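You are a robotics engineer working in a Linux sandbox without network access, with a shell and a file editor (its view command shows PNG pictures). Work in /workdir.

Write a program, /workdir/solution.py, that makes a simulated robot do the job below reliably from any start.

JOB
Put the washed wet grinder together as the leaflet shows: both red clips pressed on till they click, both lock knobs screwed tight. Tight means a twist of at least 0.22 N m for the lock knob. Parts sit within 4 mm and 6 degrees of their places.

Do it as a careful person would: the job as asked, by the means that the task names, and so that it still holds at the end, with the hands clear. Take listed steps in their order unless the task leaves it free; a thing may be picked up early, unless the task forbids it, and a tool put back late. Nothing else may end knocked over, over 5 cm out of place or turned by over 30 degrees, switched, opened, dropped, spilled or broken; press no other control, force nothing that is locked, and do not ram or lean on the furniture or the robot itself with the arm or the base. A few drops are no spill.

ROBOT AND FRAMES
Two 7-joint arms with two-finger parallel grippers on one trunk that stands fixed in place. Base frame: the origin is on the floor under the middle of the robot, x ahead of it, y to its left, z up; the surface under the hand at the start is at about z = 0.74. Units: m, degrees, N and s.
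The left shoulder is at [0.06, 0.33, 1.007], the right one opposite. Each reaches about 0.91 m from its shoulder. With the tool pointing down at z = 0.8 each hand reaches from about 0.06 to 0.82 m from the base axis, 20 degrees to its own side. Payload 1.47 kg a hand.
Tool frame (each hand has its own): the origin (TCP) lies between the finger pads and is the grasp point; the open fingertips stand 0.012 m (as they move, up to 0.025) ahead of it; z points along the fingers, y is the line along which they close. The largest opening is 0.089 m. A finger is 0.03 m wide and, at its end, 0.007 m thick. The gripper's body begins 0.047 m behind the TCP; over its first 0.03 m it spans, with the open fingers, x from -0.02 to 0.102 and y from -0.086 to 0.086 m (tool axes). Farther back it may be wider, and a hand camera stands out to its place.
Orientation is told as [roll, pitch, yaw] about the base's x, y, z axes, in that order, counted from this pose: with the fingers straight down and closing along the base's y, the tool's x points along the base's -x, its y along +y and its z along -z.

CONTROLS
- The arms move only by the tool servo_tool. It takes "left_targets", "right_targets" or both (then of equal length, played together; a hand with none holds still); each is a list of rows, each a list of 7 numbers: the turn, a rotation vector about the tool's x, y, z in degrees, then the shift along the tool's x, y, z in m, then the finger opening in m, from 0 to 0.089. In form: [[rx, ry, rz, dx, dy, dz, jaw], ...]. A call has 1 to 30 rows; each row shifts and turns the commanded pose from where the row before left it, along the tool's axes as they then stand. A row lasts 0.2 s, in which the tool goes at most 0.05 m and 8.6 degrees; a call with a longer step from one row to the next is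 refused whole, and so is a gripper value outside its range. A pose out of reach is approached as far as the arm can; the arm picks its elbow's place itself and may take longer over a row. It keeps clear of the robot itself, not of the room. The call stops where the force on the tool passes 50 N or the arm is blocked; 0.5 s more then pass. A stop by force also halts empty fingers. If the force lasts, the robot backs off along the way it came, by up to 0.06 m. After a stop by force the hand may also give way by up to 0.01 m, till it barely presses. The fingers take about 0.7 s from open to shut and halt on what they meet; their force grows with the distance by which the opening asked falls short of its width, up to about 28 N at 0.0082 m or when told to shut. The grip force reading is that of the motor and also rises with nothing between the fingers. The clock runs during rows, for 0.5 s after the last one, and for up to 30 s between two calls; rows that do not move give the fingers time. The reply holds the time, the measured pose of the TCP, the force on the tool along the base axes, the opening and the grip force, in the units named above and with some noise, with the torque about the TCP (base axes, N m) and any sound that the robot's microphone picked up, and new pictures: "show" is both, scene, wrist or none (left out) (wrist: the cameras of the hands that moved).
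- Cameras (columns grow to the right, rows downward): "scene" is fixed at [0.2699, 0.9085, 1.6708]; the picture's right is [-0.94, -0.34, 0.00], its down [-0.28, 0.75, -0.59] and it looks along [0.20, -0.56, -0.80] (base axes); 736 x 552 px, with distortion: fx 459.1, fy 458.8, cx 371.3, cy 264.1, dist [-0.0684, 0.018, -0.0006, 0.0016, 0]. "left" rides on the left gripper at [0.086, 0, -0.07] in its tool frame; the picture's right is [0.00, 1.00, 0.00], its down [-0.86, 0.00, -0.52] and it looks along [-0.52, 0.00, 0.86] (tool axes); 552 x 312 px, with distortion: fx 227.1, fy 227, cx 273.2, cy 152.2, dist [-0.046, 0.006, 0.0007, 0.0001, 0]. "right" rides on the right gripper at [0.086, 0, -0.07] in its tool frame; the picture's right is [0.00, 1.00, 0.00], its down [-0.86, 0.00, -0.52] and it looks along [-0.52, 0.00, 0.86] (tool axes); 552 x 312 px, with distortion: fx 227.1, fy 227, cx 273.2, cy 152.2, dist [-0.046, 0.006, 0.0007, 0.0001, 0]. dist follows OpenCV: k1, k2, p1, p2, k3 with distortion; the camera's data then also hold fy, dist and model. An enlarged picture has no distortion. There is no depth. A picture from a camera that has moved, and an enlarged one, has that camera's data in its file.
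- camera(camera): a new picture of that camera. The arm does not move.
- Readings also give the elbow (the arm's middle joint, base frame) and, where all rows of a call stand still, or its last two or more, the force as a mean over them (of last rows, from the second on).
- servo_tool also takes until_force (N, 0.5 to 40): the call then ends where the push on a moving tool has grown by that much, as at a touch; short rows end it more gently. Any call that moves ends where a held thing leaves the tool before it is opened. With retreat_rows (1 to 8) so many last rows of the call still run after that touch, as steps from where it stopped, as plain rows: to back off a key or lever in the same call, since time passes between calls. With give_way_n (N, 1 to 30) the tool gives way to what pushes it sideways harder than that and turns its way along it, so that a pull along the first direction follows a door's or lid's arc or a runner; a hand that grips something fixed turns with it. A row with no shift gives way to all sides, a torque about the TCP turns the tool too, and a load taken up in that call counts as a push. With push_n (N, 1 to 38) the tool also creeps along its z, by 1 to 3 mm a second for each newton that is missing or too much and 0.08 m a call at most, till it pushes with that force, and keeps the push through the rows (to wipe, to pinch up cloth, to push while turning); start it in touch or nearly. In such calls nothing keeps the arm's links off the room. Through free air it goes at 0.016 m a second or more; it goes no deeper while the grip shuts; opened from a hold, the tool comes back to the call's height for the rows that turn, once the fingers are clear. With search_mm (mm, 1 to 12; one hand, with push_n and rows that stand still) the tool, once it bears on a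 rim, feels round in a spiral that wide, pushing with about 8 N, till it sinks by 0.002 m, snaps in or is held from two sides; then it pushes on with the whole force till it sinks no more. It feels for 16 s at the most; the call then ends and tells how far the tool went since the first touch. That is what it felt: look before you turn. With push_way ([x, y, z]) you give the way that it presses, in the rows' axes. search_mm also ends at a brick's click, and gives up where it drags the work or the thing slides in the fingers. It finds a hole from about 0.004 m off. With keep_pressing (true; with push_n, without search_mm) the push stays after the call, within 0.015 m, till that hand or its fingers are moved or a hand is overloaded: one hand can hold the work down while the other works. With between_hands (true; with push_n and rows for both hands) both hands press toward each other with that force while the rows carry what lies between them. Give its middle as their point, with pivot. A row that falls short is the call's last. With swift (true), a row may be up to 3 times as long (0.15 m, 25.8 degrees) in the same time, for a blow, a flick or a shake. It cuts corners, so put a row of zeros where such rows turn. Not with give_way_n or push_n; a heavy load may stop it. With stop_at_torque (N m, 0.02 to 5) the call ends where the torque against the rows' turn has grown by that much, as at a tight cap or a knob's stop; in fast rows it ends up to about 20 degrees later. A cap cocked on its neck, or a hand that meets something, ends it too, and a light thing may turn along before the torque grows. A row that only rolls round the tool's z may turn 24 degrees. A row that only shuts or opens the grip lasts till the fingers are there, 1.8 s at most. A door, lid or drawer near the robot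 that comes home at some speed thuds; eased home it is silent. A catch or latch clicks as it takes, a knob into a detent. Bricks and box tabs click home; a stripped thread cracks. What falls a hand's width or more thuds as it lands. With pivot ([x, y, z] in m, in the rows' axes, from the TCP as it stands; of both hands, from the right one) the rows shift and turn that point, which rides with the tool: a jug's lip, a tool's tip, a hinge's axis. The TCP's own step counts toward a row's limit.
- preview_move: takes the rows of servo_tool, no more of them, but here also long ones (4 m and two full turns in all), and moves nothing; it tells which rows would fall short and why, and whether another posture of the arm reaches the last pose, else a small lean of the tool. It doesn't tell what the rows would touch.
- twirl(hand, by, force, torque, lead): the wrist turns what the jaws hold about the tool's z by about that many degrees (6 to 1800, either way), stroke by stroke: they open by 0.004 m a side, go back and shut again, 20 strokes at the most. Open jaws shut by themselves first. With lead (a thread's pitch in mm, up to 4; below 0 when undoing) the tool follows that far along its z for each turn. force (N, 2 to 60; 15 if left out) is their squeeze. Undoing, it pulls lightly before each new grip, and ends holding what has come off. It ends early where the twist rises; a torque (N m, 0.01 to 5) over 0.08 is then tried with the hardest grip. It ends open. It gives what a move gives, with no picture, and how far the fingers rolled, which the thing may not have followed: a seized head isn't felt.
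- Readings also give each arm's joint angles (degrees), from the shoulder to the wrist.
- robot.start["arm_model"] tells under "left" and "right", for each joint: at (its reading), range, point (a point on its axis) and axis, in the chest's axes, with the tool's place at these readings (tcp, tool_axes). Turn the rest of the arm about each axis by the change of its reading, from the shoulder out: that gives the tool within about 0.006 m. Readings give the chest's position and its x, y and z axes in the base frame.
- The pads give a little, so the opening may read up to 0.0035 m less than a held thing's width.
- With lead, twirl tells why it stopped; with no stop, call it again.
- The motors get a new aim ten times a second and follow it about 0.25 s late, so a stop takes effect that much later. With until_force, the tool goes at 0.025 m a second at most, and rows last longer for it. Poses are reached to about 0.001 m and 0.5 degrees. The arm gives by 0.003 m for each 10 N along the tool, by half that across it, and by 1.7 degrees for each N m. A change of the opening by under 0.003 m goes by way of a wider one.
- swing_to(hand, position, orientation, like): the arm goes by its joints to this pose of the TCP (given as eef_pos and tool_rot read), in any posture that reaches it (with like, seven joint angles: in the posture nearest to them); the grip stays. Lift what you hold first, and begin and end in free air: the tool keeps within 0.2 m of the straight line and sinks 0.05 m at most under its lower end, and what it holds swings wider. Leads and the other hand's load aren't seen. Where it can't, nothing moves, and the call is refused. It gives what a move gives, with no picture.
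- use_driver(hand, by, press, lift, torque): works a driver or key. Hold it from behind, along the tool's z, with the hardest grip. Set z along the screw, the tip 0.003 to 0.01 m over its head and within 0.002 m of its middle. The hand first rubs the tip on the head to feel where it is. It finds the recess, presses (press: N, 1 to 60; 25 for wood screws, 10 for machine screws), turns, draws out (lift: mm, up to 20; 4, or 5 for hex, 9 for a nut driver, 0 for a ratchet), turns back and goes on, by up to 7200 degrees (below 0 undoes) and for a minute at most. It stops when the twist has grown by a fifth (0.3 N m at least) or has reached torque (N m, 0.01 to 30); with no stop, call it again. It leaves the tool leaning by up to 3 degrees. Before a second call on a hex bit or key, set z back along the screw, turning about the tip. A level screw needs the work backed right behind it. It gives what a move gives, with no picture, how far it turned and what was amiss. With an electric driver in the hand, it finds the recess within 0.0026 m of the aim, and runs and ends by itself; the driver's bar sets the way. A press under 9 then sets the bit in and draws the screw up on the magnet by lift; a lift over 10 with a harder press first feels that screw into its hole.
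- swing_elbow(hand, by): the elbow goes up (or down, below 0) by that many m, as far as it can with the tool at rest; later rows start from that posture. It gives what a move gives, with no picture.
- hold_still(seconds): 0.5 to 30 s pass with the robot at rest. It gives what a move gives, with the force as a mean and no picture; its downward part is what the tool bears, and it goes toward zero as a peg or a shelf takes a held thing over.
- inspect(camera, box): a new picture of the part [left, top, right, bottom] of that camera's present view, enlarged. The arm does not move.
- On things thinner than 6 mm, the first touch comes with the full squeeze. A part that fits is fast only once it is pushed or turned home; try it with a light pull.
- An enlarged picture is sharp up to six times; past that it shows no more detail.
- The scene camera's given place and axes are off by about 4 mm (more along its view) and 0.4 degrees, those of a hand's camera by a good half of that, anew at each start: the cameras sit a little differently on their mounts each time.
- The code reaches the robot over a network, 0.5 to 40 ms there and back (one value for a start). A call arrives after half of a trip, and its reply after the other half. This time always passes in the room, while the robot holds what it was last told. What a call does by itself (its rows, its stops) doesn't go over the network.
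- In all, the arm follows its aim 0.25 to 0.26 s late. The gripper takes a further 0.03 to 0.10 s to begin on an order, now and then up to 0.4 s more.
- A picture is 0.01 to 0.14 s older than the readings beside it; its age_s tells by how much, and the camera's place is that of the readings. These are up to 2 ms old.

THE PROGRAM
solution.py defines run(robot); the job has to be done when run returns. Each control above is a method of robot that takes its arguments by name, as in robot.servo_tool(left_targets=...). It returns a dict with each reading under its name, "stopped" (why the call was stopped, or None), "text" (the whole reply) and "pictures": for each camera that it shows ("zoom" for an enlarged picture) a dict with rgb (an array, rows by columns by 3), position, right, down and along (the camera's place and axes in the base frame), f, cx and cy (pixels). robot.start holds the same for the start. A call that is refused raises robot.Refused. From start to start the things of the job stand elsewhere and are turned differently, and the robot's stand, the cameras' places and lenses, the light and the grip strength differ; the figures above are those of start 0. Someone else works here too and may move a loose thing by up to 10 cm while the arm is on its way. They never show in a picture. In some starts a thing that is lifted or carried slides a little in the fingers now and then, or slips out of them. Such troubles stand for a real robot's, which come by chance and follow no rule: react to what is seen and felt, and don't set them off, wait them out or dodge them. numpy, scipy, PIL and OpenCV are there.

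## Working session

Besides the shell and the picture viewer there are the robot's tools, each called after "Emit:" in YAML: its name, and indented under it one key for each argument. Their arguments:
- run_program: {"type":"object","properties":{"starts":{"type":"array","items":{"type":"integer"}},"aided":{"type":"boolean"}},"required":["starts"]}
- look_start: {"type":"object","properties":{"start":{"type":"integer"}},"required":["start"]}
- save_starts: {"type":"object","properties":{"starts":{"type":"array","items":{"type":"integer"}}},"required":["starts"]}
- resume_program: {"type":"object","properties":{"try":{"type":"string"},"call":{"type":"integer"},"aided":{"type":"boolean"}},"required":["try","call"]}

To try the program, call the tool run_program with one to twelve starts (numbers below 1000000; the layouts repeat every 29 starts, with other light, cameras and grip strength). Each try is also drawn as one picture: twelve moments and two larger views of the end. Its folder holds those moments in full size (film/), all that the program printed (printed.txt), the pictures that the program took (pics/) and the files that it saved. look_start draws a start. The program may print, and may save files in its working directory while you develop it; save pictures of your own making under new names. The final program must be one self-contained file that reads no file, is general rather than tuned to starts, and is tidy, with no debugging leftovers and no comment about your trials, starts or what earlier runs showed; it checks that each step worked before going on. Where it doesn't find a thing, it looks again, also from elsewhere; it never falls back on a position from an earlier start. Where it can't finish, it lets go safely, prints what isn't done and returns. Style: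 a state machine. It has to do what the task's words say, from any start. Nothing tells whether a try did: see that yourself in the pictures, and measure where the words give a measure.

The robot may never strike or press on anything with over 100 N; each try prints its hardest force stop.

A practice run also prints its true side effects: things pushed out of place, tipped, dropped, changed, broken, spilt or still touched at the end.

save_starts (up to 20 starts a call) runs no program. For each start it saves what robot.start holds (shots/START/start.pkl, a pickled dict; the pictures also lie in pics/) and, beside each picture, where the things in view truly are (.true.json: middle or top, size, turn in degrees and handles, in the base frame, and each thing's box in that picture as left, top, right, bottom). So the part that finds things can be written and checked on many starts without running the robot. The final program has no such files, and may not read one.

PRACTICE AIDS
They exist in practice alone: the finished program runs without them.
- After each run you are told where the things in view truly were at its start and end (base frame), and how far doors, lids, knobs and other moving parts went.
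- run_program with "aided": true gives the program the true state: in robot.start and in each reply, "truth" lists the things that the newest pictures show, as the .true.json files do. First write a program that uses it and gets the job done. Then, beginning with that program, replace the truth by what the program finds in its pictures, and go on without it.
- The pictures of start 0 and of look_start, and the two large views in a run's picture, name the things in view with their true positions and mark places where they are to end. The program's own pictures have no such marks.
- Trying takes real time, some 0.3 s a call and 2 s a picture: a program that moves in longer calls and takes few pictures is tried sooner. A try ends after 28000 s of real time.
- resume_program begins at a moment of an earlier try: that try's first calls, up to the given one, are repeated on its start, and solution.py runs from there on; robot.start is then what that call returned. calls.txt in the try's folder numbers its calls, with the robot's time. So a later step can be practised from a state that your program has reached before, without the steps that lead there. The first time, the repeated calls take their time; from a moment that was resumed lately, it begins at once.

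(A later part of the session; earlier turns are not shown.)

```bash
cd /workdir; cat src/h_job.py src/z_main.py
```

```text
# ---------------------------------------------------------------- the job

LOOKOUTS = ((0.32, 0.2), (0.32, 0.6), (0.64, 0.6), (0.64, 0.15), (0.64, -0.15), (0.32, -0.22))
CLOSER_LOOKOUTS = tuple(itertools.product((0.28, 0.5, 0.72), (-0.32, -0.05, 0.2, 0.45, 0.72)))
PROBES = np.array([(0, 0, 0), (-1, 0, 0), (1, 0, 0), (0, 1, 0), (0, -1, 0), (-2, 0, 0)]) * MM
PATIENCE = 30
SEATED = 2 * MM
TIGHT = 0.31
LEAD = 1.25


class Job:
    """The state machine: each state is a method that returns the next one.

    `move` is the move in hand; it ends in `seat`, at `spot` on that seat's support, or else on the worktop."""

    def __init__(self, robot):
        self.rig = Rig(robot)
        self.bench = Bench(self.rig)
        self.eyes = Eyes(self.bench)
        self.planner = Planner(self.bench)
        self.move = self.seat = self.spot = self.suspect = None
        self.views = []
        self.effort = self.searches = self.tries = 0

    @property
    def open_seats(self):
        return [seat for seat in SEATS if all(thing.seat is not seat for thing in self.bench.things)]

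    def run(self):
        state = self.survey
        while state:
            state = self.attempt(state)

    def attempt(self, state):
        try:
            return state()
        except (Setback, ValueError, IndexError, cv2.error) as setback:
            print(f"{state.__name__}: {setback}")
            self.effort += 2
            return self.recover if self.effort <= PATIENCE else self.give_up

    # finding the parts

    def survey(self):
        self.eyes.find_leaflet()
        for place in LOOKOUTS:
            hand = self.eyes.look_out(np.r_[place, TABLE], 0.45, (180, 90, 270))
            if hand:
                view = hand.picture()
                self.eyes.place_leaflet(view)
                self.eyes.scan(hand, view)
        return self.search if self.bench.missing() else self.calibrate

    def search(self):
        """Look again, first at the place where something went amiss, then from other places, till nothing is missing."""
        spins = np.roll([180, 90, 270, 30], self.searches)
        self.searches += 1
        places = list(CLOSER_LOOKOUTS)
        doubtful = self.eyes.dropped or next((thing for thing in self.bench.loose() if thing.score <= CLEAR), None)
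        if self.suspect is None and doubtful:
            self.suspect = doubtful.middle[:2]
        if self.suspect is not None:
            places = [self.suspect] + sorted(places, key=lambda place: np.linalg.norm(self.suspect - place))
        self.suspect = None
        for count, place in enumerate(places):
            hand = self.eyes.look_out(np.r_[place, TABLE], 0.38, spins)
            if hand:
                view = hand.picture()
                if not count:
                    self.eyes.recheck(hand, view)
                self.eyes.scan(hand, view)
                if not self.bench.missing():
                    return self.choose
        self.eyes.mirages = []
        return self.choose

    def calibrate(self):
        for hand in self.rig.hands:
            if not hand.calibrated:
                self.eyes.calibrate(hand)
        if not any(hand.calibrated for hand in self.rig.hands):
            self.bench.things.remove(self.bench.one(BASE))
            raise Setback("the base couldn't be measured")
        self.eyes.refit()
        self.bench.note_places()
        return self.choose

    def examine(self):
        """See how a part lies that may have fallen; it may even have dropped into its seat."""
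        thing = next(thing for thing in self.bench.loose(self.open_seats[0].kind) if thing.upset)
        thing.upset, views = False, self.eyes.view_round(thing)
        if views and not self.eyes.tell_rest(thing, views):
            self.forget(thing)
            return self.search
        for seat in self.open_seats:
            if seat.kind is thing.kind and seat.kind not in (CLIP, KNOB):
                place = self.place_in(seat, thing.frame)
                if sits(seat.kind, thing.frame, place):
                    self.note_fitted(thing, seat, place, thing.frame)
        return self.choose

    def review(self):
        """A part didn't go on: see whether the machine is still as it was."""
        self.bench.one(BASE).upset, views = False, self.eyes.view_machine()
        if views:
            self.eyes.find_machine(views)
        return self.choose

    def choose(self):
        """Plan the next move: a fallen part is stood up, an upright one goes to its seat."""
        self.move = self.seat = None
        self.effort += 1
        if not self.open_seats:
            return self.finish
        if self.effort > PATIENCE:
            return self.give_up
        kind = self.open_seats[0].kind
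        loose = self.bench.loose(kind)
        if not loose or not self.bench.all(BASE):
            raise Setback(f"the {(BASE if loose else kind).name} wasn't found")
        if not any(hand.calibrated for hand in self.rig.hands):
            return self.calibrate
        if self.bench.one(BASE).upset:
            return self.review
        if any(thing.upset for thing in loose):
            return self.examine
        fallen = [thing for thing in loose if lean(thing.frame) > FALLEN]
        first = (fallen or loose)[0]
        self.move = (self.planner.righting(first) if fallen else self.way_to_seat(loose)) or self.planner.clearing(first)
        if self.move is None:
            self.suspect = first.middle[:2]
            raise Setback(f"no way was found to grip the {kind.name}")
        self.move.thing.frame, self.tries = self.move.origin, 0
        return self.approach

    def way_to_seat(self, loose):
        """The move that takes one of the parts to a seat or, where that is hard, to a spot from which it is easier."""
        seats = [seat for seat in self.open_seats if seat.kind is loose[0].kind]
        support = self.bench.one(seats[0].support).frame
        fitters = {hand: cost for hand, cost in zip(self.rig.hands, (0.0, 1.5)) if hand.calibrated}
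        targets = [frame for seat in seats for frame in alike(seat.kind, support @ seat.frame)]
        move = direct = cheapest(self.planner.fitting(fitters, thing, seats[0], targets) for thing in loose)
        if direct is None or direct.cost > DEAR:
            move = cheapest([direct] + [self.planner.staging(fitters, thing, seats[0], targets) for thing in loose])
        if move and move is direct:
            self.spot = inverse(support) @ move.target
            self.seat = min(seats, key=lambda seat: distance(seat.frame, self.spot))
        return move

    # taking a part

    def approach(self):
        """Come over the part in two stages, measuring it at each."""
        move, hand, thing = self.move, self.move.hand, self.move.thing
        clear = move.grip.depth + 0.012
        self.bench.make_way(hand)
        hand.set_jaw(min(hand.jaw, move.opening))
        if not self.bench.travel(hand, hand.above(thing.frame @ move.grip.frame, clear + 0.06)):
            raise Setback(f"there is no way to the {thing.kind.name}")
        hand.set_jaw(move.opening)
        for nearer in (False, True):
            if nearer:
                hand.go([raised(thing.frame @ move.grip.frame, clear)], 0.005, until_force=7)
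                hand.wait()
            if not self.eyes.relocate(hand, thing):
                self.forget(thing)
                return self.search
            if distance(thing.frame, move.origin) > 0.006 or angle_between(thing.frame, move.origin) > 8:
                return self.choose
        return self.take

    def take(self):
        move, hand, thing = self.move, self.move.hand, self.move.thing
        goal = thing.frame @ move.grip.frame
        self.eyes.all_upright = False
        hand.go([raised(goal, hand.tool[2, 3] - goal[2, 3] - 0.003), goal], 0.004, until_force=7)
        hand.set_jaw(0)
        if not self.holds():
            raise Setback(f"the fingers missed the {thing.kind.name}")
        self.eyes.measure_grip(hand, thing, move.grip)
        hand.load, move.origin = thing, thing.frame
        if not self.bench.missing():
            self.eyes.dropped, self.eyes.mirages = None, []
        return self.lift

    def lift(self):
        hand, thing = self.move.hand, self.move.thing
        if thing.kind is DRUM:
            hand.go([self.holding(tipped(thing.frame, angle)) for angle in np.linspace(0, HANGING, 18)[1:]], 0.008, 2.5)
        hand.go([raised(hand.command, 0.025)], 0.008)
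        return self.carry

    def holds(self):
        """Whether the fingers stand as far apart as the part is wide; a fallen one may turn between them."""
        width = self.move.grip.width
        least = width / 3 if lean(self.move.origin) > FALLEN else width - 0.0045
        return least < self.move.hand.width < width + 0.003

    def check_hold(self):
        if not self.holds():
            raise Setback(f"the {self.move.thing.kind.name} is no longer in the fingers")

    def holding(self, frame):
        """The tool's pose at which the held part is at that pose."""
        return frame @ inverse(self.move.thing.in_hand)

    @property
    def landing(self):
        """The tool's pose at which the held part comes to rest."""
        target = self.move.target
        return self.holding(tipped(on_foot(target), HANGING) if self.move.thing.kind is DRUM else target)

    @property
    def entry(self):
        return self.seat.entry if self.seat else 0.0

    @property
    def shortfall(self):
        """How far the held part is above the place that it can be pushed to."""
        return self.move.hand.tool[2, 3] - self.landing[2, 3] - (self.seat.thread if self.seat else 0.0)

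    # putting it in place

    def carry(self):
        """Take the part over its place, stopping where the camera can still see the seat under it."""
        hand = self.move.hand
        if not any(self.bench.travel(hand, hand.above(self.landing, self.entry + HOVER + more)) for more in (0.045, 0.0)):
            raise Setback(f"there is no way to carry the {hand.load.kind.name}")
        self.check_hold()
        if not self.seat and hand.load.kind is not DRUM:
            return self.set_down
        self.eyes.measure_slide(hand)
        if self.seat:
            self.views = self.eyes.view_support(hand, self.bench.one(self.seat.support), self.move.target)
        hand.go([hand.above(self.landing, self.entry + HOVER)], 0.005, until_force=7)
        return self.align

    def set_down(self):
        """Lower the part till it meets the worktop."""
        hand = self.move.hand
        if not hand.feel([raised(self.landing, HOVER)], 0.005, 6):
            hand.feel([raised(self.landing, -0.013)], 0.003, 6)
        return self.release

    def align(self):
        """Measure the part and its support with the same camera, so that the camera's errors cancel."""
        move, hand = self.move, self.move.hand
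        self.eyes.measure_slide(hand)
        if self.seat:
            support = self.bench.one(self.seat.support)
            self.views = self.views + self.eyes.view_support(hand, support, move.target)
            move.target = self.eyes.measure_support(hand, support, self.views) @ self.spot
        self.views = []
        self.check_hold()
        return self.insert

    def insert(self):
        """Lower the part till it touches; each further try aims a little to another side."""
        hand, self.rig.sounds = self.move.hand, []
        goal = shift(*apply(turn("z", heading(self.landing)), PROBES[self.tries])) @ self.landing
        for rise in (0.014, 0.009, 0.004):
            hand.go([raised(goal, self.entry + rise)], 0.005, until_force=7)
        if not hand.feel([raised(goal, -0.013)], 0.002, 4 if hand.load.kind is DRUM else 6) and not self.clicked():
            raise Setback(f"the {hand.load.kind.name} met nothing at its place")
        hand.wait()
        return self.settle

    def settle(self):
        """Go on by the kind of part, and by how far down it has got."""
        kind = self.move.thing.kind
        self.check_hold()
        if kind is DRUM:
            return self.roll_down
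        if kind is CLIP:
            return self.click
        if self.shortfall > SEATED:
            return self.ease
        return self.screw if kind is KNOB else self.release

    def ease(self):
        """The part has stopped short: see whether it slid in the fingers, else let it find its way in under a push."""
        hand = self.move.hand
        for options in ({}, {"give_way_n": 2}, {"search_mm": 4}):
            if options:
                hand.press_down(8, 10, **options)
            self.eyes.measure_slide(hand)
            if self.shortfall <= SEATED:
                return self.settle
        return self.retry

    def retry(self):
        """Lift the part off, to measure and try again."""
        hand = self.move.hand
        if self.tries + 1 == len(PROBES):
            raise Setback(f"the {hand.load.kind.name} doesn't go on")
        self.tries += 1
        hand.go([raised(hand.tool, max(0.0, self.entry - self.shortfall) + 0.012)], 0.005, until_force=15)
        return self.carry

    def roll_down(self):
        hand, target = self.move.hand, self.move.target
        if self.shortfall > 0.005:
            raise Setback("the drum met something above its place")
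        last = 3.2 if on_foot(target) is not target else 0.0
        hand.go([self.holding(tipped(on_foot(target), angle)) for angle in np.linspace(HANGING, last, 18)], 0.006, 2)
        hand.go([self.holding(target)], 0.003, 1)
        return self.release

    def click(self):
        """Press the clip on till it is heard to take."""
        hand = self.move.hand
        if not self.clicked():
            hand.feel([raised(hand.tool, -0.008)], 0.001, 9)
        return self.release if self.clicked() else self.retry

    def clicked(self):
        return self.move.thing.kind is CLIP and any("snap" in sound or "click" in sound for sound in self.rig.sounds)

    def screw(self):
        """Turn the knob down its stud till it is tight on the lock arm."""
        hand = self.move.hand
        tight = any("rose to the torque" in hand.use("twirl", by=1800, force=15, torque=TIGHT, lead=LEAD)["text"]
                    for _ in range(6))
        if tight and self.shortfall + self.seat.thread < 0.005:
            hand.jaw = hand.width
            return self.release
        for _ in range(3):
            hand.use("twirl", by=-900, force=15, lead=-LEAD)
        hand.set_jaw(0)
        return self.retry

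    def release(self):
        move, hand, thing = self.move, self.move.hand, self.move.thing
        thing.frame = nearest_alike(thing.kind, hand.tool @ thing.in_hand, move.target)
        hand.set_jaw(move.grip.width + RELEASE)
        hand.load = None
        self.withdraw(hand, move.grip.depth + 0.01)
        return self.verify if self.seat else self.check_spot

    def withdraw(self, hand, clear):
        """Lift the hand off the part, and on to where the camera has it all in view."""
        start = hand.tool
        if hand.follow([raised(start, clear)], 0.005, until_force=10) not in (None, SHORT):
            raise Setback("the hand is caught")
        hand.follow([hand.above(start, clear + 0.03)], 0.02)

    def check_spot(self):
        """See how a part stands that has been put down on the worktop."""
        move, thing = self.move, self.move.thing
        thing.frame, thing.upset = move.target, lean(move.origin) > FALLEN
        if thing.upset or self.eyes.relocate(move.hand, thing):
            return self.choose
        self.forget(thing)
        return self.search

    def verify(self):
        """See that the part is in its seat. If it sits askew it is examined; if it doesn't show, it is looked for."""
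        move, hand, thing, kind = self.move, self.move.hand, self.move.thing, self.seat.kind
        place = self.place_in(self.seat, move.target)
        seen = self.eyes.measure_fitted(hand, thing, place)
        for spin in (180, 90, 270):
            if not sits(kind, seen, place) and self.eyes.look_from(hand, thing.middle, 0.2, spin):
                again = self.eyes.measure_fitted(hand, thing, place)
                seen = seen if again is None else again
        if seen is not None and not sits(kind, seen, place):
            thing.frame, thing.upset = seen, True
            self.planner.failed.append((hand, move.origin @ move.grip.frame))
            return self.choose
        self.note_fitted(thing, self.seat, place, seen)
        return self.search if seen is None else self.choose

    def place_in(self, seat, like):
        """The pose of a part in the seat, turned most nearly as `like`."""
        support = self.bench.one(seat.support).frame
        return nearest_alike(seat.kind, support @ seat.frame, like if seat.kind.period else support)

    def note_fitted(self, thing, seat, place, seen):
        twist = heading(inverse(place) @ seen) if seat.kind is CRADLE and seen is not None else 0.0
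        thing.frame, thing.score = place @ turn("z", twist), CLEAR if seen is None else 1.0
        thing.support, thing.seat = self.bench.one(seat.support), seat
        self.planner.failed, self.effort = [], 0

    # when something goes wrong

    def forget(self, thing):
        self.bench.things.remove(thing)
        self.suspect, dropped = thing.middle[:2], self.eyes.dropped
        if dropped and dropped.kind is thing.kind and thing.sighting:
            self.suspect = dropped.middle[:2]
            self.eyes.mirages.append(thing)

    def recover(self):
        """Get clear and look again. What is still held is put back or, where that has failed too, put down."""
        move = self.move
        if move is None:
            return self.search
        hand, thing = move.hand, move.thing
        self.planner.failed.append((hand, move.origin @ move.grip.frame))
        hand.wait(3)
        if hand.load and self.holds() and move.target is not move.origin:
            hand.follow([raised(hand.tool, 0.03)], 0.005, until_force=15)
            self.bench.one(BASE).upset = bool(self.seat)
            move.target, self.seat, self.tries = move.origin, None, 0
            return self.carry
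        self.move, self.suspect, thing.upset = None, thing.middle[:2], len(thing.kind.rests) > 1
        after = self.note_drop(hand, move) if hand.load else self.search
        self.let_go(hand, move)
        return after

    def note_drop(self, hand, move):
        """A part that fell over its seat is looked for there first; gives the state to go on with."""
        thing = move.thing
        thing.frame = hand.tool @ thing.in_hand
        self.bench.things.remove(thing)
        self.eyes.dropped, self.eyes.mirages, self.suspect = thing, [], thing.middle[:2]
        if not self.seat or np.linalg.norm((thing.frame - move.target)[:2, 3]) > 0.04:
            return self.search
        supposed = Thing(thing.kind, raised(move.target, self.entry / 2), 0.0)
        supposed.upset = True
        self.bench.things.append(supposed)
        return self.examine

    def let_go(self, hand, move):
        """Lower whatever is in the fingers till it rests, open them and lift them clear."""
        if hand.load and hand.width > 1.5 * MM:
            hand.follow([raised(hand.tool, TABLE - hand.tool[2, 3])], 0.004, until_force=6)
        hand.load = None
        hand.set_jaw(max(hand.jaw, move.grip.width + RELEASE))
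        self.withdraw(hand, move.grip.depth + 0.01)

    def give_up(self):
        if self.move:
            with contextlib.suppress(Setback):
                self.let_go(self.move.hand, self.move)
        return self.finish

    def finish(self):
        for hand in self.rig.hands:
            with contextlib.suppress(Setback):
                self.bench.travel(hand, hand.park)
        undone = [seat.kind.name for seat in self.open_seats]
        unseen = [thing.kind.name for thing in self.bench.things if thing.seat and thing.score <= CLEAR]
        print("Not done: " + ", ".join(undone) if undone else "The grinder is put together.")
        if unseen:
            print("Felt to go home but not seen there: " + ", ".join(unseen))
        return None


def sits(kind, frame, place):
    """Whether a part seen at `frame` is in its place; the cradle is free to turn on its bush.

    A clip has clicked and a knob has come tight by now, so it is enough that they show."""
    if frame is None or kind in (CLIP, KNOB):
        return frame is not None
    off = inverse(place) @ nearest_alike(kind, frame, place)
    x, y, z = apply(off, kind.middle) - kind.middle
    slant = math.degrees(math.asin(abs(off[2, 0]))) if kind is STONE else lean(off)
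    return math.hypot(x, y) < 0.0055 and abs(z) < 0.0035 and slant < 6 and abs(heading(off)) < (20 if kind is CRADLE else 8)


def run(robot):
    Job(robot).run()
```

```bash
cd /workdir; cat src/f_steps.py src/g_eyes.py
```

```text
# ---------------------------------------------------------------- the leaflet's steps

class Seat:
    """The place of one part, as a pose in the frame of its `support`.

    The part slides on over the last `entry` mm, of which the last `thread` mm are screwed."""

    def __init__(self, kind, support, frame, entry, thread=0):
        self.kind, self.support, self.frame, self.entry, self.thread = kind, support, frame, entry * MM, thread * MM


def on_both_sides(kind, frame, entry):
    return [Seat(kind, CRADLE, turn("z", angle) @ frame, entry) for angle in (0, 180)]


SEATS = (
    Seat(COUPLER, BASE, at(0, 0, 85), 13),
    Seat(DRUM, BASE, at(0, 0, 87), 8),
    Seat(BUSH, DRUM, at(0, 0, 27), 42),
    Seat(CRADLE, DRUM, at(0, 0, 33), 31),
    *on_both_sides(STONE, at(49, 0, -6), 44),
    *on_both_sides(CLIP, at(79.25, 0, 53), 9),
    *on_both_sides(WIPER, at(0, 60, 7.4), 27),
    Seat(LID, DRUM, at(0, 0, 103), 48),
    Seat(ARM, BASE, at(0, 0, TOWER_TOP), 26),
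    Seat(KNOB, BASE, at(STUD_X, -STUD_Y, 235), 13, 8),
    Seat(KNOB, BASE, at(STUD_X, STUD_Y, 235), 13, 8),
)


# ---------------------------------------------------------------- finding and measuring

BEHIND = np.array([0.85, 0.22, TABLE])
CUBE = np.array(list(itertools.product((-1, 1), repeat=3)))
SUPPORT_SPREAD = {BASE: spread(0.6, 0.6, 0.2, 0.03, 0.03, 0.15), DRUM: spread(1.5, 1.5, 0.3, 0.1, 0.1, 0),
                  CRADLE: spread(1, 1, 0.3, 0.25, 0.25, 8)}
SLIDES = ((0, 0), (5, 0), (-5, 0), (10, 0), (2, 10), (2, -10), (15, 0), (10, 10), (10, -10), (20, 0), (25, 0))


def nearest_alike(kind, frame, like):
    """Of the poses in which the part looks as at `frame`, the one turned most nearly as `like`."""
    twist = heading(inverse(frame) @ like)
    return frame @ turn("z", twist - wrap(twist, kind.period) if kind.period else twist)


def squared(kind, frame):
    """A stone is rolled upright about its axle, and a part within a few degrees of a way to rest is laid exactly so."""
    axes = frame[:3, :3] @ rotation([-math.atan2(frame[2, 1], frame[2, 2]) * (kind is STONE), 0, 0])
    ups = [axes @ (rest @ turn("z", angle))[2, :3] for rest in kind.rests for angle in range(0, 360, kind.period or 2)]
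    up = max(ups, key=lambda way: way[2])
    if up[2] > math.cos(math.radians(4)):
        axes = rotation(cross(up, UP)) @ axes
    return pose(apply(frame, kind.middle), axes) @ shift(*-kind.middle)


def pad_frame(tool):
    """The middle of the pads, with y across them and z upward along them."""
    across = tool[:3, 1]
    upward = unit(UP - across * across[2])
    return pose(apply(tool, [0, 0, 0.01]), np.c_[cross(across, upward), across, upward])


def overlap(thing, other):
    """Whether two things would take up the same room."""
    def core(one):
        return apply(one.frame, one.kind.middle + 0.7 * (one.kind.bulk.point - one.kind.middle))
    return min(thing.gap(core(other), 0.01), other.gap(core(thing), 0.01)) < 0


class Eyes:
    """Finds things and measures them with the cameras.

    `dropped` is a part as it left the fingers, till it is taken again; `mirages` were wrongly taken for it."""

    def __init__(self, bench):
        self.bench, self.rig = bench, bench.rig
        self.overviews, self.mirages = [], []
        self.all_upright, self.dropped = True, None

    def zoom(self, hand, points, margin):
        return hand.close_up((np.asarray(points)[:, None] + margin * CUBE).reshape(-1, 3))

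    def zoom_on(self, hand, kind, frame, margin):
        view = self.zoom(hand, apply(frame, kind.box), margin)
        if view is None:
            raise Setback(f"the {kind.name} is out of view")
        return view

    def look_from(self, hand, point, range_, spin, slant=0):
        """Aim the camera at the point, as near the slant as the arm allows; tells whether the hand got there."""
        goals = [hand.aim(point, range_, spin, outward) for outward in (0, 15, 31, 45)]
        for goal in sorted(goals, key=lambda goal: abs(180 - lean(goal @ CAMERA) - slant)):
            if self.bench.gap(apply(goal, self.bench.body(hand))) > 0.025 and self.bench.travel(hand, goal):
                hand.wait()
                return True
        return False

    def look_out(self, point, range_, spins):
        """Bring a camera over the point; gives its hand, or None."""
        for hand in self.rig.hands[::1 if point[1] > -0.05 else -1]:
            self.bench.make_way(hand)
            if any(self.look_from(hand, point, range_, spin) for spin in spins):
                hand.set_jaw(max(hand.jaw, WIDE * (self.bench.gap(apply(hand.tool, hand_points(89)[1])) > 0.02)))
                return hand
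        return None

    # finding

    def find_leaflet(self):
        """The leaflet stands behind the machine. It is the tallest thing, so it is placed before the arms reach out."""
        hand = self.rig.left
        self.bench.make_way(hand)
        for spin in (30, 60, 330, 300):
            if self.look_from(hand, BEHIND + 0.12 * UP, 0.6, spin, 55) and self.place_leaflet(hand.picture()):
                return

    def place_leaflet(self, view):
        """Fit the leaflet to this overview and the earlier ones together; tells whether it shows clearly in this one."""
        self.overviews.append(view)
        known = self.bench.all(LEAFLET)
        frames = [fit(LEAFLET.look, guess.frame, self.overviews, spread(8, 8, 0, 0, 0, 2), 0.012)
                  for guess in known + sightings(view, LEAFLET, BEHIND, 0.3, [])]
        if not frames:
            return False
        frame = max(frames, key=lambda frame: evidence(LEAFLET, frame, self.overviews, [], 4 * MM))
        self.bench.things = [thing for thing in self.bench.things if thing not in known] + [Thing(LEAFLET, frame)]
        return Match(view, LEAFLET.look, frame).quality(4 * MM) > CLEAR

    def rests(self, kind):
        return UPRIGHT if self.all_upright else kind.rests

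    def scan(self, hand, view):
        """Take in what the hand's camera shows; each likely thing is tried in an enlarged picture."""
        along = view.frame[:3, 2]
        centre = view.eye + along * (TABLE - view.eye[2]) / along[2]
        for kind in LARGE + SMALL:
            if sum(thing.score > SURE for thing in self.bench.all(kind)) == kind.count:
                continue
            screens = self.bench.screens(*[thing for thing in self.bench.things if thing.score <= SURE and (
                thing.kind in SMALL or thing.kind is kind)])
            guesses = sightings(view, kind, centre, 0.42, screens, self.rests(kind))
            if self.dropped and self.dropped.kind is kind:
                guesses = sorted(guesses + self.sight_on_shelves(view, kind, screens), key=self.trust, reverse=True)
            for guess in guesses[:kind.count + 1]:
                if self.trust(guess) > 0.25:
                    self.confirm(hand, guess, screens)

    def sight_on_shelves(self, view, kind, screens):
        return [guess for shelf, top in self.bench.shelves() if kind in SMALL and view.inside(view.project(top))
                for guess in sightings(view, kind, top, shelf.kind.radius, screens, kind.rests)
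                if self.bench.ground(Thing(kind, guess.frame))[2] == top[2]]

    def trust(self, sighting):
        """Its score; that of a dropped part counts for less far from where it fell, and for nothing at a mirage."""
        if not self.dropped or self.dropped.kind is not sighting.kind:
            return sighting.score
        middle = apply(sighting.frame, sighting.kind.middle)
        if any(np.linalg.norm(middle - mirage.middle) < 0.03 for mirage in self.mirages):
            return 0.0
        return sighting.score - float(np.clip(np.linalg.norm((middle - self.dropped.middle)[:2]) - 0.3, 0, 0.2))

    def confirm(self, hand, guess, screens):
        kind, thing = guess.kind, Thing(guess.kind, guess.frame)
        if any(other.score > SURE for other in self.rivals(thing)):
            return
        best = self.sight_closely(hand, kind, guess.frame, screens, self.rests(kind))
        if best and self.trust(best) > SEEN:
            thing = Thing(kind, best.frame, self.trust(best))
            thing.sighting, thing.upset, rivals = best, len(self.rests(kind)) > 1, self.rivals(thing)
            if all(rival.score < thing.score for rival in rivals):
                self.bench.things = [other for other in self.bench.things if other not in rivals] + [thing]

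    def rivals(self, thing):
        """The known things that can't be right if this one is."""
        neighbours = SMALL if thing.foot[2] > TABLE + 5 * MM else SMALL + LARGE + (PEDESTAL,)
        rivals = [other for other in self.bench.things if other.kind in neighbours and overlap(thing, other)]
        twins = sorted((other for other in self.bench.all(thing.kind) if other not in rivals), key=lambda twin: -twin.score)
        return rivals + twins[thing.kind.count - 1:]

    def sight_closely(self, hand, kind, frame, screens, rests):
        """The pose of a thing expected at `frame`, from an enlarged picture; another must show clearly better."""
        view = self.zoom(hand, apply(frame, kind.box), 0.012)
        if view is None:
            return None
        first = Sighting(view, kind, frame, 3 * MM, screens)
        others = [Sighting(view, kind, reversed_about(frame, [0, 0, 0]), 3 * MM, screens)] if kind is WIPER else []
        if first.score < 0.55 and kind is not BASE:
            others += sight_near(view, kind, Thing(kind, frame).foot, 0.02 if kind is WIPER else 0.012, screens, rests)
        return best_first([first] + [other for other in others if other.score > first.score + 0.04])[0]

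    def relocate(self, hand, thing):
        """Measure a loose thing anew; tells whether it is still about where it was."""
        if thing.middle[2] > TABLE + 0.085:
            frame = self.measure_fitted(hand, thing)
            thing.frame = thing.frame if frame is None else frame
            return frame is not None
        rest = raised(thing.frame, -thing.foot[2])
        best = self.sight_closely(hand, thing.kind, thing.frame, self.bench.screens(thing), [rest])
        if best is None or best.score <= SEEN:
            return False
        thing.frame, thing.score, thing.sighting = nearest_alike(thing.kind, best.frame, thing.frame), best.score, best
        return True

    def view_round(self, thing):
        """Enlarged pictures of a thing, taken at a slant from several sides."""
        views, place = [], thing.middle
        hand = self.look_out(place, 0.3, (180, 90, 270))
        for spin in range(30, 360, 60) if hand else ():
            if any(self.look_from(hand, place, range_, spin, 31) for range_ in (0.2, 0.28)):
                views.append(self.zoom(hand, [place], thing.kind.radius + 0.012))
        return [view for view in views if view]

    def tell_rest(self, thing, views):
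        """Find how a thing lies, taking it as upright and flat in doubt; tells whether the views show it at all."""
        def merit(frame):
            return evidence(kind, frame, views, screens) * (1 + 0.03 * (lean(frame) < FALLEN))

        kind, screens, place = thing.kind, self.bench.screens(thing), self.bench.ground(thing)
        frames = [sighting.frame for view, rest in itertools.product(views[::1 + len(views) // 5], kind.rests)
                  for sighting in sight_near(view, kind, place, 0.016, screens, [rest])[:1]]
        frames = [fit(kind.look, frame, views, spread(3, 3, 0, 0, 0, 8), 3 * MM, screens, pose(apply(frame, kind.middle)))
                  for frame in [thing.frame] + frames + [reversed_about(frame, kind.middle) for frame in frames]]
        crowded = self.bench.gap(apply(thing.frame, kind.bulk.point), [thing]) < 0.02
        expected, thing.frame = thing.frame, max(frames, key=merit)
        if crowded:
            propped = max(perches(views, kind, [expected, thing.frame], screens), key=merit)
            if merit(propped) > 1.15 * max(0.0, merit(thing.frame)):
                thing.frame = squared(kind, propped)
                thing.frame = raised(thing.frame, max(0.0, self.bench.ground(thing)[2] - thing.foot[2]))
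        score = agreement(kind, thing.frame, views, screens)
        thing.score = max(thing.score, score)
        return score > SEEN

    def recheck(self, hand, view):
        """Forget the loose things in plain view that are no longer where they were."""
        for thing in self.bench.loose():
            plain = Match(view, thing.kind.look, thing.frame, self.bench.screens(thing)).share > 0.9
            if plain and not self.relocate(hand, thing):
                self.bench.things.remove(thing)

    def view_machine(self):
        """Pictures of the whole machine from above."""
        hands = (self.look_out(self.bench.one(BASE).middle, 0.36, [spin]) for spin in (180, 90, 270))
        return [hand.picture() for hand in hands if hand]

    def find_machine(self, views):
        """Find anew where the base stands and how the cradle is turned; what is fitted on them goes along."""
        base = self.bench.one(BASE)
        self.find_again(base, [guess.frame for view in views
                               for guess in sightings(view, BASE, np.r_[base.middle[:2], TABLE], 0.16, [])], views)
        for cradle in self.bench.all(CRADLE):
            if cradle.support:
                self.find_again(cradle, [cradle.frame @ turn("z", angle) for angle in range(-90, 90, 4)], views)

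    def find_again(self, thing, guesses, views):
        """Move a thing to the best of the guesses, if the views bear that out clearly better than its known pose."""
        kind, screens = thing.kind, [(drum.kind.bulk, drum.frame) for drum in self.bench.all(DRUM) if thing.support]
        guess = max([thing.frame] + guesses, key=lambda frame: evidence(kind, frame, views, screens, 3 * MM))
        frame = fit(kind.look, guess, views, spread(*(0.5, 0.5) if thing.support else (8, 8), 0, 0, 0, 4), 4 * MM, screens)
        if agreement(kind, frame, views, screens) > max(0.2, agreement(kind, thing.frame, views, screens) + 0.12):
            self.bench.correct(thing, frame)

    # measuring

    def calibrate(self, hand):
        """Measure the base from several sides, and with it how the camera sits on the hand."""
        base = self.bench.one(BASE)
        known = self.rig.other(hand).calibrated
        drive, studs = apply(base.frame, [[0, 0, 0.09], [STUD_X * MM, 0, 0.235]])
        ring = apply(base.frame, np.c_[circle(108), np.full(48, 84)] * MM)
        pair = apply(base.frame, [[STUD_X * MM, y * MM, 0.235] for y in (-STUD_Y, STUD_Y)])
        self.bench.make_way(hand)
        views = []
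        for point, range_, spin in ((drive, 0.22, 270), (studs, 0.18, 270), (studs, 0.18, 180), (drive, 0.28, 180),
                                    (drive, 0.22, 90), (studs, 0.18, 90), (studs, 0.2, 30), (drive, 0.27, 30)):
            if self.look_from(hand, point, range_, spin):
                views += ([self.zoom(hand, [drive], 0.012), self.zoom(hand, ring, 0)] if point is drive
                          else [self.zoom(hand, pair, 0.022)])
        views = [view for view in views if view]
        if len(views) < (3 if known else 6):
            return
        screens = self.bench.screens(base)
        unsure = spread(0.6, 0.6, 0.2, 0.03, 0.03, 0.15) if known else spread(6, 6, 0.5, 0.01, 0.01, 2)
        frame = fit_coarsely(BASE.look, base.frame, views, unsure)
        for reach in (3 * MM, 1.5 * MM):
            frame = fit(BASE.look, frame, views, unsure, reach, screens, mount_unsure=spread(3, 3, 3, 0.4, 0.4, 0.4))
        hand.calibrated = agreement(BASE, frame, views, screens) > SURE
        if not hand.calibrated:
            hand.mount[:] = np.eye(4)
        elif not known:
            base.frame, base.score = frame, 1.0

    def refit(self):
        """Place the things anew along their lines of sight, now that the cameras are known better."""
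        for thing in self.bench.loose():
            if thing.sighting:
                eye, middle = thing.sighting.view.eye, thing.middle
                ray = apply(thing.sighting.view.frame, thing.sighting.line) - eye
                thing.frame = shift(*(eye + ray * (middle[2] - eye[2]) / ray[2] - middle)) @ thing.frame

    def measure_grip(self, hand, thing, grip):
        """Where the thing is in the shut hand while it still stands; all but the drum are pushed to the pads' middle."""
        hand.wait()
        view = self.zoom_on(hand, thing.kind, thing.frame, 0.006)
        pads, start, unsure = pad_frame(view.tool), thing.frame, spread(3, 3, 0.1, 0.1, 0.1, 5)
        if thing.kind is not DRUM:
            aside = apply(inverse(view.tool) @ start, grip.frame[:3, 3])[1]
            start, unsure = shift(*-aside * pads[:3, 1]) @ start, spread(3, 0.2, 0.1, 0.1, 0.1, 5)
        thing.frame = fit(thing.kind.look, start, [view], unsure, 2.5 * MM, self.bench.screens(thing), pads)
        thing.in_hand = inverse(view.tool) @ thing.frame

    def measure_slide(self, hand):
        """Allow for any slide of the held thing, which goes down along the pads and round their middle."""
        thing, shape = hand.load, hand.load.kind.look
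        hand.wait()
        view = self.zoom_on(hand, thing.kind, hand.tool @ thing.in_hand, 0.012)
        held, screens, pads = view.tool @ thing.in_hand, self.bench.screens(thing), pad_frame(view.tool)
        match = Match(view, shape, held, screens)
        rated, hidden = [(match.quality() + 0.03, held)], match.share < 0.45 * Match(view, shape, held).share
        for drop, tilt in () if hidden else SLIDES:
            start = pads @ shift(z=-drop * MM) @ turn("y", tilt) @ inverse(pads) @ held
            frame = fit(shape, start, [view], spread(0.7, 0.3, 4, 0.5, 5, 2), 3 * MM, screens, pads)
            match, (x, _, z) = Match(view, shape, frame, screens), apply(inverse(view.tool) @ frame, thing.kind.bulk.point).T
            pinched = ((np.abs(x) < 0.015) & (z < tip_reach(hand.width) - MM)).any()
            climb = apply(frame @ inverse(held), pads[:3, 3])[2] - pads[2, 3]
            if pinched and len(match.index) > 15 and match.quality() > SEEN:
                rated.append((match.quality() - 0.02 * bool(drop) - 0.04 * max(0.0, climb / MM - 1.5), frame))
            if max(quality for quality, _ in rated) > 0.55:
                break
        thing.frame = max(rated, key=lambda item: item[0])[1]
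        thing.in_hand = inverse(view.tool) @ thing.frame

    def view_support(self, hand, support, seat):
        """Pictures of what the held part is to sit on: of all of it, and of the seat."""
        hand.wait()
        views = [self.zoom(hand, apply(support.frame, support.kind.box), 0), self.zoom(hand, [seat[:3, 3]], 0.035)]
        views = [view for view in views if view]
        for view in views:
            view.screens.append((hand.load.kind.bulk, view.tool @ hand.load.in_hand))
        return views

    def measure_support(self, hand, support, views):
        """The support's pose as this hand's camera sees it."""
        screens, start = self.bench.screens(support, hand.load), support.frame
        if support.support:
            start = raised(start, (support.support.frame @ support.seat.frame)[2, 3] - start[2, 3])
        frame = fit(support.kind.look, start, views, SUPPORT_SPREAD[support.kind], 3 * MM, screens)
        if agreement(support.kind, frame, views, screens) < 0.2:
            return support.frame
        if support.support:
            self.bench.correct(support, frame)
        return frame

    def measure_fitted(self, hand, thing, *guesses):
        """The pose of a part on the machine, or None if it shows neither where it was left nor at any of the guesses."""
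        hand.wait()
        kind, screens = thing.kind, self.bench.screens(thing)
        view = self.zoom_on(hand, kind, thing.frame, 0.024 if kind is WIPER else 0.008)
        starts = [thing.frame, *guesses] + ([reversed_about(thing.frame, [0, 0, 0])] if kind is WIPER else [])
        frames = [fit(kind.look, start, [view], spread(1.5, 1.5, 1.5, 1.5, 1.5, 5), 2.5 * MM, screens,
                      pose(apply(start, kind.middle))) for start in starts]
        frame = max(frames, key=lambda frame: evidence(kind, frame, [view], screens))
        return frame if agreement(kind, frame, [view], screens) > SEEN else None
```

```bash
cd /workdir; sed -i 's/(0, -1, 0), (-2, 0, 0)\]) \* MM/(0, -1, 0), (-2, 0, 0), (2, 0, 0)]) * MM/' src/h_job.py; grep -n "^PROBES" src/h_job.py; python dev/build.py --stop 'N[0]>1400'; python -c "import ast;ast.parse(open('solution.py').read())"; ls runs | tail -3; df -h /workdir | tail -1
```

```text
7:PROBES = np.array([(0, 0, 0), (-1, 0, 0), (1, 0, 0), (0, 1, 0), (0, -1, 0), (-2, 0, 0), (2, 0, 0)]) * MM
031_start70
031_start71
031_start95
/dev/vda        252G  3.3G   78G   5% /
```

Emit:
run_program:
  starts: [46,48,49,73,74,76,79,87,89,91,92,93]

```text
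start 46: the program ran to its end; ended at 1252 s after 696 calls; force stops 0; side effects: none; picture: runs/032_start46/film.png
truly, at the start (base frame, m): black coupler middle [0.287, 0.235, 0.748], turned -10.0 degrees; grinder drum middle [0.334, 0.478, 0.795], turned -104.0 degrees; white bush middle [0.236, 0.003, 0.746], turned -69.0 degrees; roller cradle middle [0.327, -0.199, 0.799], turned -177.0 degrees; roller stone middle [0.651, -0.063, 0.768], turned 178.0 degrees; green wiper middle [0.318, 0.644, 0.762], turned 128.0 degrees; roller stone middle [0.566, -0.414, 0.768], turned -170.0 degrees; green wiper middle [0.508, 0.658, 0.762], turned 13.0 degrees; drum lid middle [0.591, 0.382, 0.752], turned 85.0 degrees; lock arm middle [0.621, -0.233, 0.746], turned -64.0 degrees; red clip middle [0.245, 0.105, 0.749], turned -44.0 degrees; red clip middle [0.304, -0.043, 0.749], turned -79.0 degrees; lock knob middle [0.317, -0.352, 0.751], turned -108.0 degrees; lock knob middle [0.385, -0.47, 0.751], turned -2.0 degrees; grinder base middle [0.45, 0.084, 0.864], turned -90.0 degrees
truly, at the end (base frame, m): grinder drum middle [0.451, 0.13, 0.882], turned -108.0 degrees; white bush middle [0.452, 0.13, 0.86], turned -66.0 degrees; roller cradle middle [0.451, 0.13, 0.919], turned -89.0 degrees; roller stone middle [0.45, 0.179, 0.882], turned 91.0 degrees; green wiper middle [0.379, 0.133, 0.89], turned 89.0 degrees; roller stone middle [0.452, 0.081, 0.882], turned -89.0 degrees; green wiper middle [0.522, 0.127, 0.89], turned -90.0 degrees; drum lid middle [0.451, 0.13, 0.942], turned 84.0 degrees; lock arm middle [0.451, 0.042, 0.969], turned -90.0 degrees; red clip middle [0.452, 0.051, 0.922], turned -90.0 degrees; red clip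 middle [0.45, 0.209, 0.922], turned -89.0 degrees; lock knob middle [0.483, -0.042, 0.986], turned -131.0 degrees; lock knob middle [0.417, -0.042, 0.986], turned -26.0 degrees
The grinder is put together.
open seats 0 calls 696 real 2675 cpu 89

start 48: the program ran to its end; ended at 1348 s after 742 calls; force stops 0; side effects: none; picture: runs/032_start48/film.png
truly, at the start (base frame, m): black coupler middle [0.278, 0.147, 0.748], turned -168.0 degrees; grinder drum middle [0.32, 0.479, 0.795], turned -85.0 degrees; white bush middle [0.282, 0.086, 0.746], turned 78.0 degrees; roller cradle middle [0.281, -0.128, 0.799], turned -79.0 degrees; roller stone middle [0.559, -0.254, 0.768], turned 60.0 degrees; green wiper middle [0.293, 0.644, 0.762], turned -134.0 degrees; roller stone middle [0.417, -0.082, 0.768], turned -78.0 degrees; green wiper middle [0.527, 0.714, 0.762], turned -50.0 degrees; drum lid middle [0.587, 0.552, 0.752], turned -86.0 degrees; lock arm middle [0.58, -0.129, 0.746], turned -4.0 degrees; red clip middle [0.271, 0.043, 0.749], turned -115.0 degrees; red clip middle [0.292, 0.26, 0.749], turned 129.0 degrees; lock knob middle [0.388, -0.306, 0.751], turned 49.0 degrees; lock knob middle [0.233, -0.279, 0.751], turned 41.0 degrees; grinder base middle [0.45, 0.184, 0.864], turned -90.0 degrees
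truly, at the end (base frame, m): grinder drum middle [0.451, 0.23, 0.882], turned -96.0 degrees; roller cradle middle [0.45, 0.23, 0.919], turned -89.0 degrees; roller stone middle [0.45, 0.18, 0.882], turned 91.0 degrees; green wiper middle [0.379, 0.234, 0.89], turned 91.0 degrees; roller stone middle [0.45, 0.279, 0.882], turned 91.0 degrees; green wiper middle [0.522, 0.227, 0.89], turned -90.0 degrees; drum lid middle [0.45, 0.23, 0.942], turned -89.0 degrees; lock arm middle [0.45, 0.141, 0.969], turned -90.0 degrees; lock knob middle [0.483, 0.058, 0.986], turned 33.0 degrees; lock knob middle [0.417, 0.058, 0.986], turned 119.0 degrees
The grinder is put together.
open seats 0 calls 742 real 2793 cpu 86

start 49: the simulator could not run this start; take another

start 73: the program ran to its end; ended at 1312 s after 718 calls; force stops 0; side effects: none; picture: runs/032_start73/film.png
truly, at the start (base frame, m): black coupler middle [0.293, 0.287, 0.748], turned 90.0 degrees; grinder drum middle [0.315, 0.49, 0.795], turned -87.0 degrees; white bush middle [0.319, -0.058, 0.746], turned -27.0 degrees; roller cradle middle [0.291, -0.183, 0.799], turned -89.0 degrees; roller stone middle [0.438, -0.08, 0.768], turned -92.0 degrees; green wiper middle [0.264, 0.661, 0.762], turned 70.0 degrees; roller stone middle [0.421, -0.175, 0.768], turned -18.0 degrees; green wiper middle [0.48, 0.718, 0.762], turned 40.0 degrees; drum lid middle [0.563, 0.481, 0.752], turned -88.0 degrees; lock arm middle [0.647, -0.143, 0.746], turned -114.0 degrees; red clip middle [0.221, 0.18, 0.749], turned -168.0 degrees; red clip middle [0.28, 0.104, 0.749], turned 69.0 degrees; lock knob middle [0.322, -0.344, 0.751], turned -19.0 degrees; lock knob middle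 [0.494, -0.297, 0.751], turned -159.0 degrees; grinder base middle [0.45, 0.184, 0.864], turned -90.0 degrees
truly, at the end (base frame, m): grinder drum middle [0.45, 0.23, 0.882], turned -101.0 degrees; roller cradle middle [0.449, 0.229, 0.919], turned -89.0 degrees; roller stone middle [0.45, 0.181, 0.882], turned 90.0 degrees; roller stone middle [0.449, 0.278, 0.882], turned -90.0 degrees; green wiper middle [0.521, 0.226, 0.89], turned -89.0 degrees; drum lid middle [0.451, 0.229, 0.942], turned -90.0 degrees; lock arm middle [0.449, 0.142, 0.969], turned -90.0 degrees; red clip middle [0.448, 0.309, 0.922], turned -89.0 degrees; lock knob middle [0.417, 0.058, 0.986], turned -40.0 degrees; lock knob middle [0.483, 0.058, 0.986], turned -176.0 degrees
carry: stopped in row 8 (left hand): the held thing left the tool; the commanded pose is now the measured one
The grinder is put together.
open seats 0 calls 718 real 2769 cpu 87

start 74: the simulator could not run this start; take another

start 76: the program ran to its end; ended at 1337 s after 720 calls; force stops 0; side effects: none; picture: runs/032_start76/film.png
truly, at the start (base frame, m): black coupler middle [0.278, 0.23, 0.748], turned -84.0 degrees; grinder drum middle [0.331, 0.444, 0.795], turned -90.0 degrees; white bush middle [0.386, -0.075, 0.746], turned 145.0 degrees; roller cradle middle [0.32, -0.204, 0.799], turned -93.0 degrees; roller stone middle [0.652, 0.06, 0.768], turned 26.0 degrees; green wiper middle [0.493, 0.709, 0.762], turned -16.0 degrees; roller stone middle [0.465, -0.416, 0.768], turned 17.0 degrees; green wiper middle [0.304, 0.586, 0.762], turned 176.0 degrees; drum lid middle [0.582, 0.474, 0.752], turned -94.0 degrees; lock arm middle [0.553, -0.171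, 0.746], turned -106.0 degrees; red clip middle [0.281, 0.128, 0.749], turned -172.0 degrees; red clip middle [0.219, -0.047, 0.749], turned -94.0 degrees; lock knob middle [0.297, -0.384, 0.751], turned 61.0 degrees; lock knob middle [0.472, -0.34, 0.751], turned 155.0 degrees; grinder base middle [0.45, 0.134, 0.864], turned -90.0 degrees
truly, at the end (base frame, m): grinder drum middle [0.449, 0.18, 0.882], turned -31.0 degrees; roller cradle middle [0.449, 0.18, 0.919], turned -90.0 degrees; roller stone middle [0.449, 0.131, 0.882], turned 90.0 degrees; green wiper middle [0.521, 0.176, 0.89], turned -90.0 degrees; roller stone middle [0.449, 0.228, 0.882], turned 90.0 degrees; green wiper middle [0.377, 0.184, 0.89], turned 91.0 degrees; drum lid middle [0.448, 0.179, 0.942], turned -94.0 degrees; lock arm middle [0.45, 0.092, 0.969], turned -90.0 degrees; red clip middle [0.449, 0.101, 0.922], turned 90.0 degrees; red clip middle [0.449, 0.259, 0.922], turned -90.0 degrees; lock knob middle [0.417, 0.008, 0.986], turned 37.0 degrees; lock knob middle [0.483, 0.008, 0.986], turned 140.0 degrees
carry: there is no way to carry the roller stone
The grinder is put together.
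open seats 0 calls 720 real 2836 cpu 94

start 79: the simulator could not run this start; take another

start 87: the program ran to its end; ended at 1282 s after 704 calls; force stops 0; side effects: none; picture: runs/032_start87/film.png
truly, at the start (base frame, m): black coupler middle [0.283, 0.078, 0.748], turned -94.0 degrees; grinder drum middle [0.319, 0.51, 0.795], turned -96.0 degrees; white bush middle [0.227, 0.139, 0.746], turned -31.0 degrees; roller cradle middle [0.301, -0.171, 0.799], turned -81.0 degrees; roller stone middle [0.634, 0.033, 0.768], turned 146.0 degrees; green wiper middle [0.216, 0.666, 0.762], turned -53.0 degrees; roller stone middle [0.483, -0.36, 0.768], turned -71.0 degrees; green wiper middle [0.553, 0.69, 0.762], turned -95.0 degrees; drum lid middle [0.574, 0.484, 0.752], turned -179.0 degrees; lock arm middle [0.594, -0.15, 0.746], turned -84.0 degrees; red clip middle [0.3, 0.287, 0.749], turned -77.0 degrees; red clip middle [0.403, -0.037, 0.749], turned -56.0 degrees; lock knob middle [0.351, -0.343, 0.751], turned 172.0 degrees; lock knob middle [0.451, -0.127, 0.751], turned -144.0 degrees; grinder base middle [0.45, 0.184, 0.864], turned -90.0 degrees
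truly, at the end (base frame, m): black coupler middle [0.451, 0.229, 0.833], turned -180.0 degrees; grinder drum middle [0.45, 0.23, 0.882], turned -112.0 degrees; roller cradle middle [0.45, 0.23, 0.919], turned -89.0 degrees; roller stone middle [0.45, 0.279, 0.882], turned 90.0 degrees; green wiper middle [0.378, 0.233, 0.89], turned 90.0 degrees; roller stone middle [0.451, 0.181, 0.882], turned -89.0 degrees; green wiper middle [0.523, 0.227, 0.89], turned -89.0 degrees; drum lid middle [0.449, 0.23, 0.942], turned -177.0 degrees; lock arm middle [0.451, 0.142, 0.969], turned -90.0 degrees; lock knob middle [0.417, 0.058, 0.986], turned 153.0 degrees; lock knob middle [0.483, 0.058, 0.986], turned -161.0 degrees
The grinder is put together.
open seats 0 calls 704 real 2733 cpu 86

start 89: the program ran to its end; ended at 1244 s after 687 calls; force stops 0; side effects: none; picture: runs/032_start89/film.png
truly, at the start (base frame, m): black coupler middle [0.31, 0.29, 0.748], turned -78.0 degrees; grinder drum middle [0.383, 0.45, 0.795], turned -96.0 degrees; white bush middle [0.284, 0.112, 0.746], turned -81.0 degrees; roller cradle middle [0.349, -0.202, 0.799], turned -89.0 degrees; roller stone middle [0.476, -0.084, 0.768], turned 88.0 degrees; green wiper middle [0.668, 0.653, 0.762], turned -64.0 degrees; roller stone middle [0.487, -0.235, 0.768], turned 84.0 degrees; green wiper middle [0.306, 0.617, 0.762], turned -74.0 degrees; drum lid middle [0.629, 0.471, 0.752], turned -88.0 degrees; lock arm middle [0.651, -0.18, 0.746], turned 115.0 degrees; red clip middle [0.357, 0.025, 0.749], turned 156.0 degrees; red clip middle [0.299, -0.022, 0.749], turned 111.0 degrees; lock knob middle [0.398, -0.355, 0.751], turned -13.0 degrees;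 lock knob middle [0.478, -0.342, 0.751], turned 92.0 degrees; grinder base middle [0.5, 0.134, 0.864], turned -90.0 degrees
truly, at the end (base frame, m): black coupler middle [0.501, 0.179, 0.833], turned 0.0 degrees; grinder drum middle [0.5, 0.179, 0.882], turned -98.0 degrees; white bush middle [0.5, 0.179, 0.86], turned -79.0 degrees; roller cradle middle [0.5, 0.179, 0.919], turned -90.0 degrees; green wiper middle [0.428, 0.182, 0.89], turned 90.0 degrees; roller stone middle [0.5, 0.13, 0.882], turned 90.0 degrees; drum lid middle [0.5, 0.178, 0.942], turned -88.0 degrees; lock arm middle [0.5, 0.091, 0.969], turned -90.0 degrees; lock knob middle [0.467, 0.008, 0.986], turned -29.0 degrees; lock knob middle [0.533, 0.008, 0.986], turned 71.0 degrees
The grinder is put together.
open seats 0 calls 687 real 2608 cpu 83

start 91: the program ran to its end; ended at 1155 s after 627 calls; force stops 0; side effects: none; picture: runs/032_start91/film.png
truly, at the start (base frame, m): black coupler middle [0.316, 0.295, 0.748], turned 4.0 degrees; grinder drum middle [0.384, 0.467, 0.795], turned -98.0 degrees; white bush middle [0.338, 0.184, 0.746], turned -92.0 degrees; roller cradle middle [0.338, -0.214, 0.799], turned -91.0 degrees; roller stone middle [0.462, -0.119, 0.768], turned -89.0 degrees; green wiper middle [0.594, 0.679, 0.762], turned -21.0 degrees; roller stone middle [0.325, -0.015, 0.768], turned -35.0 degrees; green wiper middle [0.532, 0.729, 0.762], turned -159.0 degrees; drum lid middle [0.626, 0.471, 0.752], turned -90.0 degrees; lock arm middle [0.673, -0.159, 0.746], turned -16.0 degrees; red clip middle [0.307, 0.127, 0.749], turned 108.0 degrees; red clip middle [0.387, -0.095, 0.749], turned -76.0 degrees; lock knob middle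 [0.478, -0.238, 0.751], turned -20.0 degrees; lock knob middle [0.596, -0.314, 0.751], turned 91.0 degrees; grinder base middle [0.5, 0.134, 0.864], turned -90.0 degrees
truly, at the end (base frame, m): black coupler middle [0.5, 0.18, 0.833], turned -91.0 degrees; grinder drum middle [0.5, 0.181, 0.882], turned -99.0 degrees; white bush middle [0.501, 0.181, 0.86], turned -92.0 degrees; roller cradle middle [0.5, 0.181, 0.919], turned -90.0 degrees; roller stone middle [0.5, 0.132, 0.882], turned 90.0 degrees; green wiper middle [0.572, 0.177, 0.89], turned -91.0 degrees; roller stone middle [0.5, 0.229, 0.882], turned -90.0 degrees; green wiper middle [0.429, 0.184, 0.89], turned 90.0 degrees; drum lid middle [0.499, 0.181, 0.942], turned -90.0 degrees; lock arm middle [0.5, 0.092, 0.969], turned -90.0 degrees; red clip middle [0.501, 0.101, 0.922], turned 90.0 degrees; red clip middle [0.5, 0.26, 0.922], turned -89.0 degrees; lock knob middle [0.533, 0.008, 0.986], turned -44.0 degrees; lock knob middle [0.467, 0.008, 0.986], turned 62.0 degrees
The grinder is put together.
open seats 0 calls 627 real 2502 cpu 77

start 92: the simulator could not run this start; take another

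start 93: the simulator could not run this start; take another
```

```bash
cd /workdir; for r in runs/032_*; do [ -f $r/log.txt ] && echo $r snaps $(grep -c -i "snap" $r/log.txt) torque $(grep -c "rose to the torque" $r/log.txt) retry $(grep -c "^== retry" $r/log.txt) ease $(grep -c "^== ease" $r/log.txt) search $(grep -c "^== search" $r/log.txt) setback $(grep -c SETBACK $r/log.txt); done; grep -n "SETBACK" runs/032_start73/log.txt runs/032_start76/log.txt
```

```text
runs/032_start46 snaps 2 torque 2 retry 1 ease 3 search 0 setback 0
runs/032_start48 snaps 2 torque 2 retry 1 ease 2 search 1 setback 0
runs/032_start49 snaps 0 torque 0 retry 0 ease 0 search 1 setback 0
runs/032_start73 snaps 2 torque 2 retry 1 ease 1 search 2 setback 1
runs/032_start74 snaps 0 torque 0 retry 0 ease 0 search 0 setback 0
runs/032_start76 snaps 2 torque 2 retry 0 ease 1 search 1 setback 1
runs/032_start79 snaps 0 torque 0 retry 0 ease 0 search 0 setback 0
runs/032_start87 snaps 2 torque 2 retry 1 ease 1 search 0 setback 0
runs/032_start89 snaps 2 torque 2 retry 1 ease 1 search 0 setback 0
runs/032_start91 snaps 2 torque 2 retry 0 ease 1 search 0 setback 0
runs/032_start92 snaps 0 torque 0 retry 0 ease 0 search 0 setback 0
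runs/032_start93 snaps 0 torque 0 retry 0 ease 0 search 0 setback 0
runs/032_start73/log.txt:289:!! SETBACK stopped in row 8 (left hand): the held thing left the tool; the commanded pose is now the measured one
runs/032_start76/log.txt:429:!! SETBACK there is no way to carry the roller stone
```

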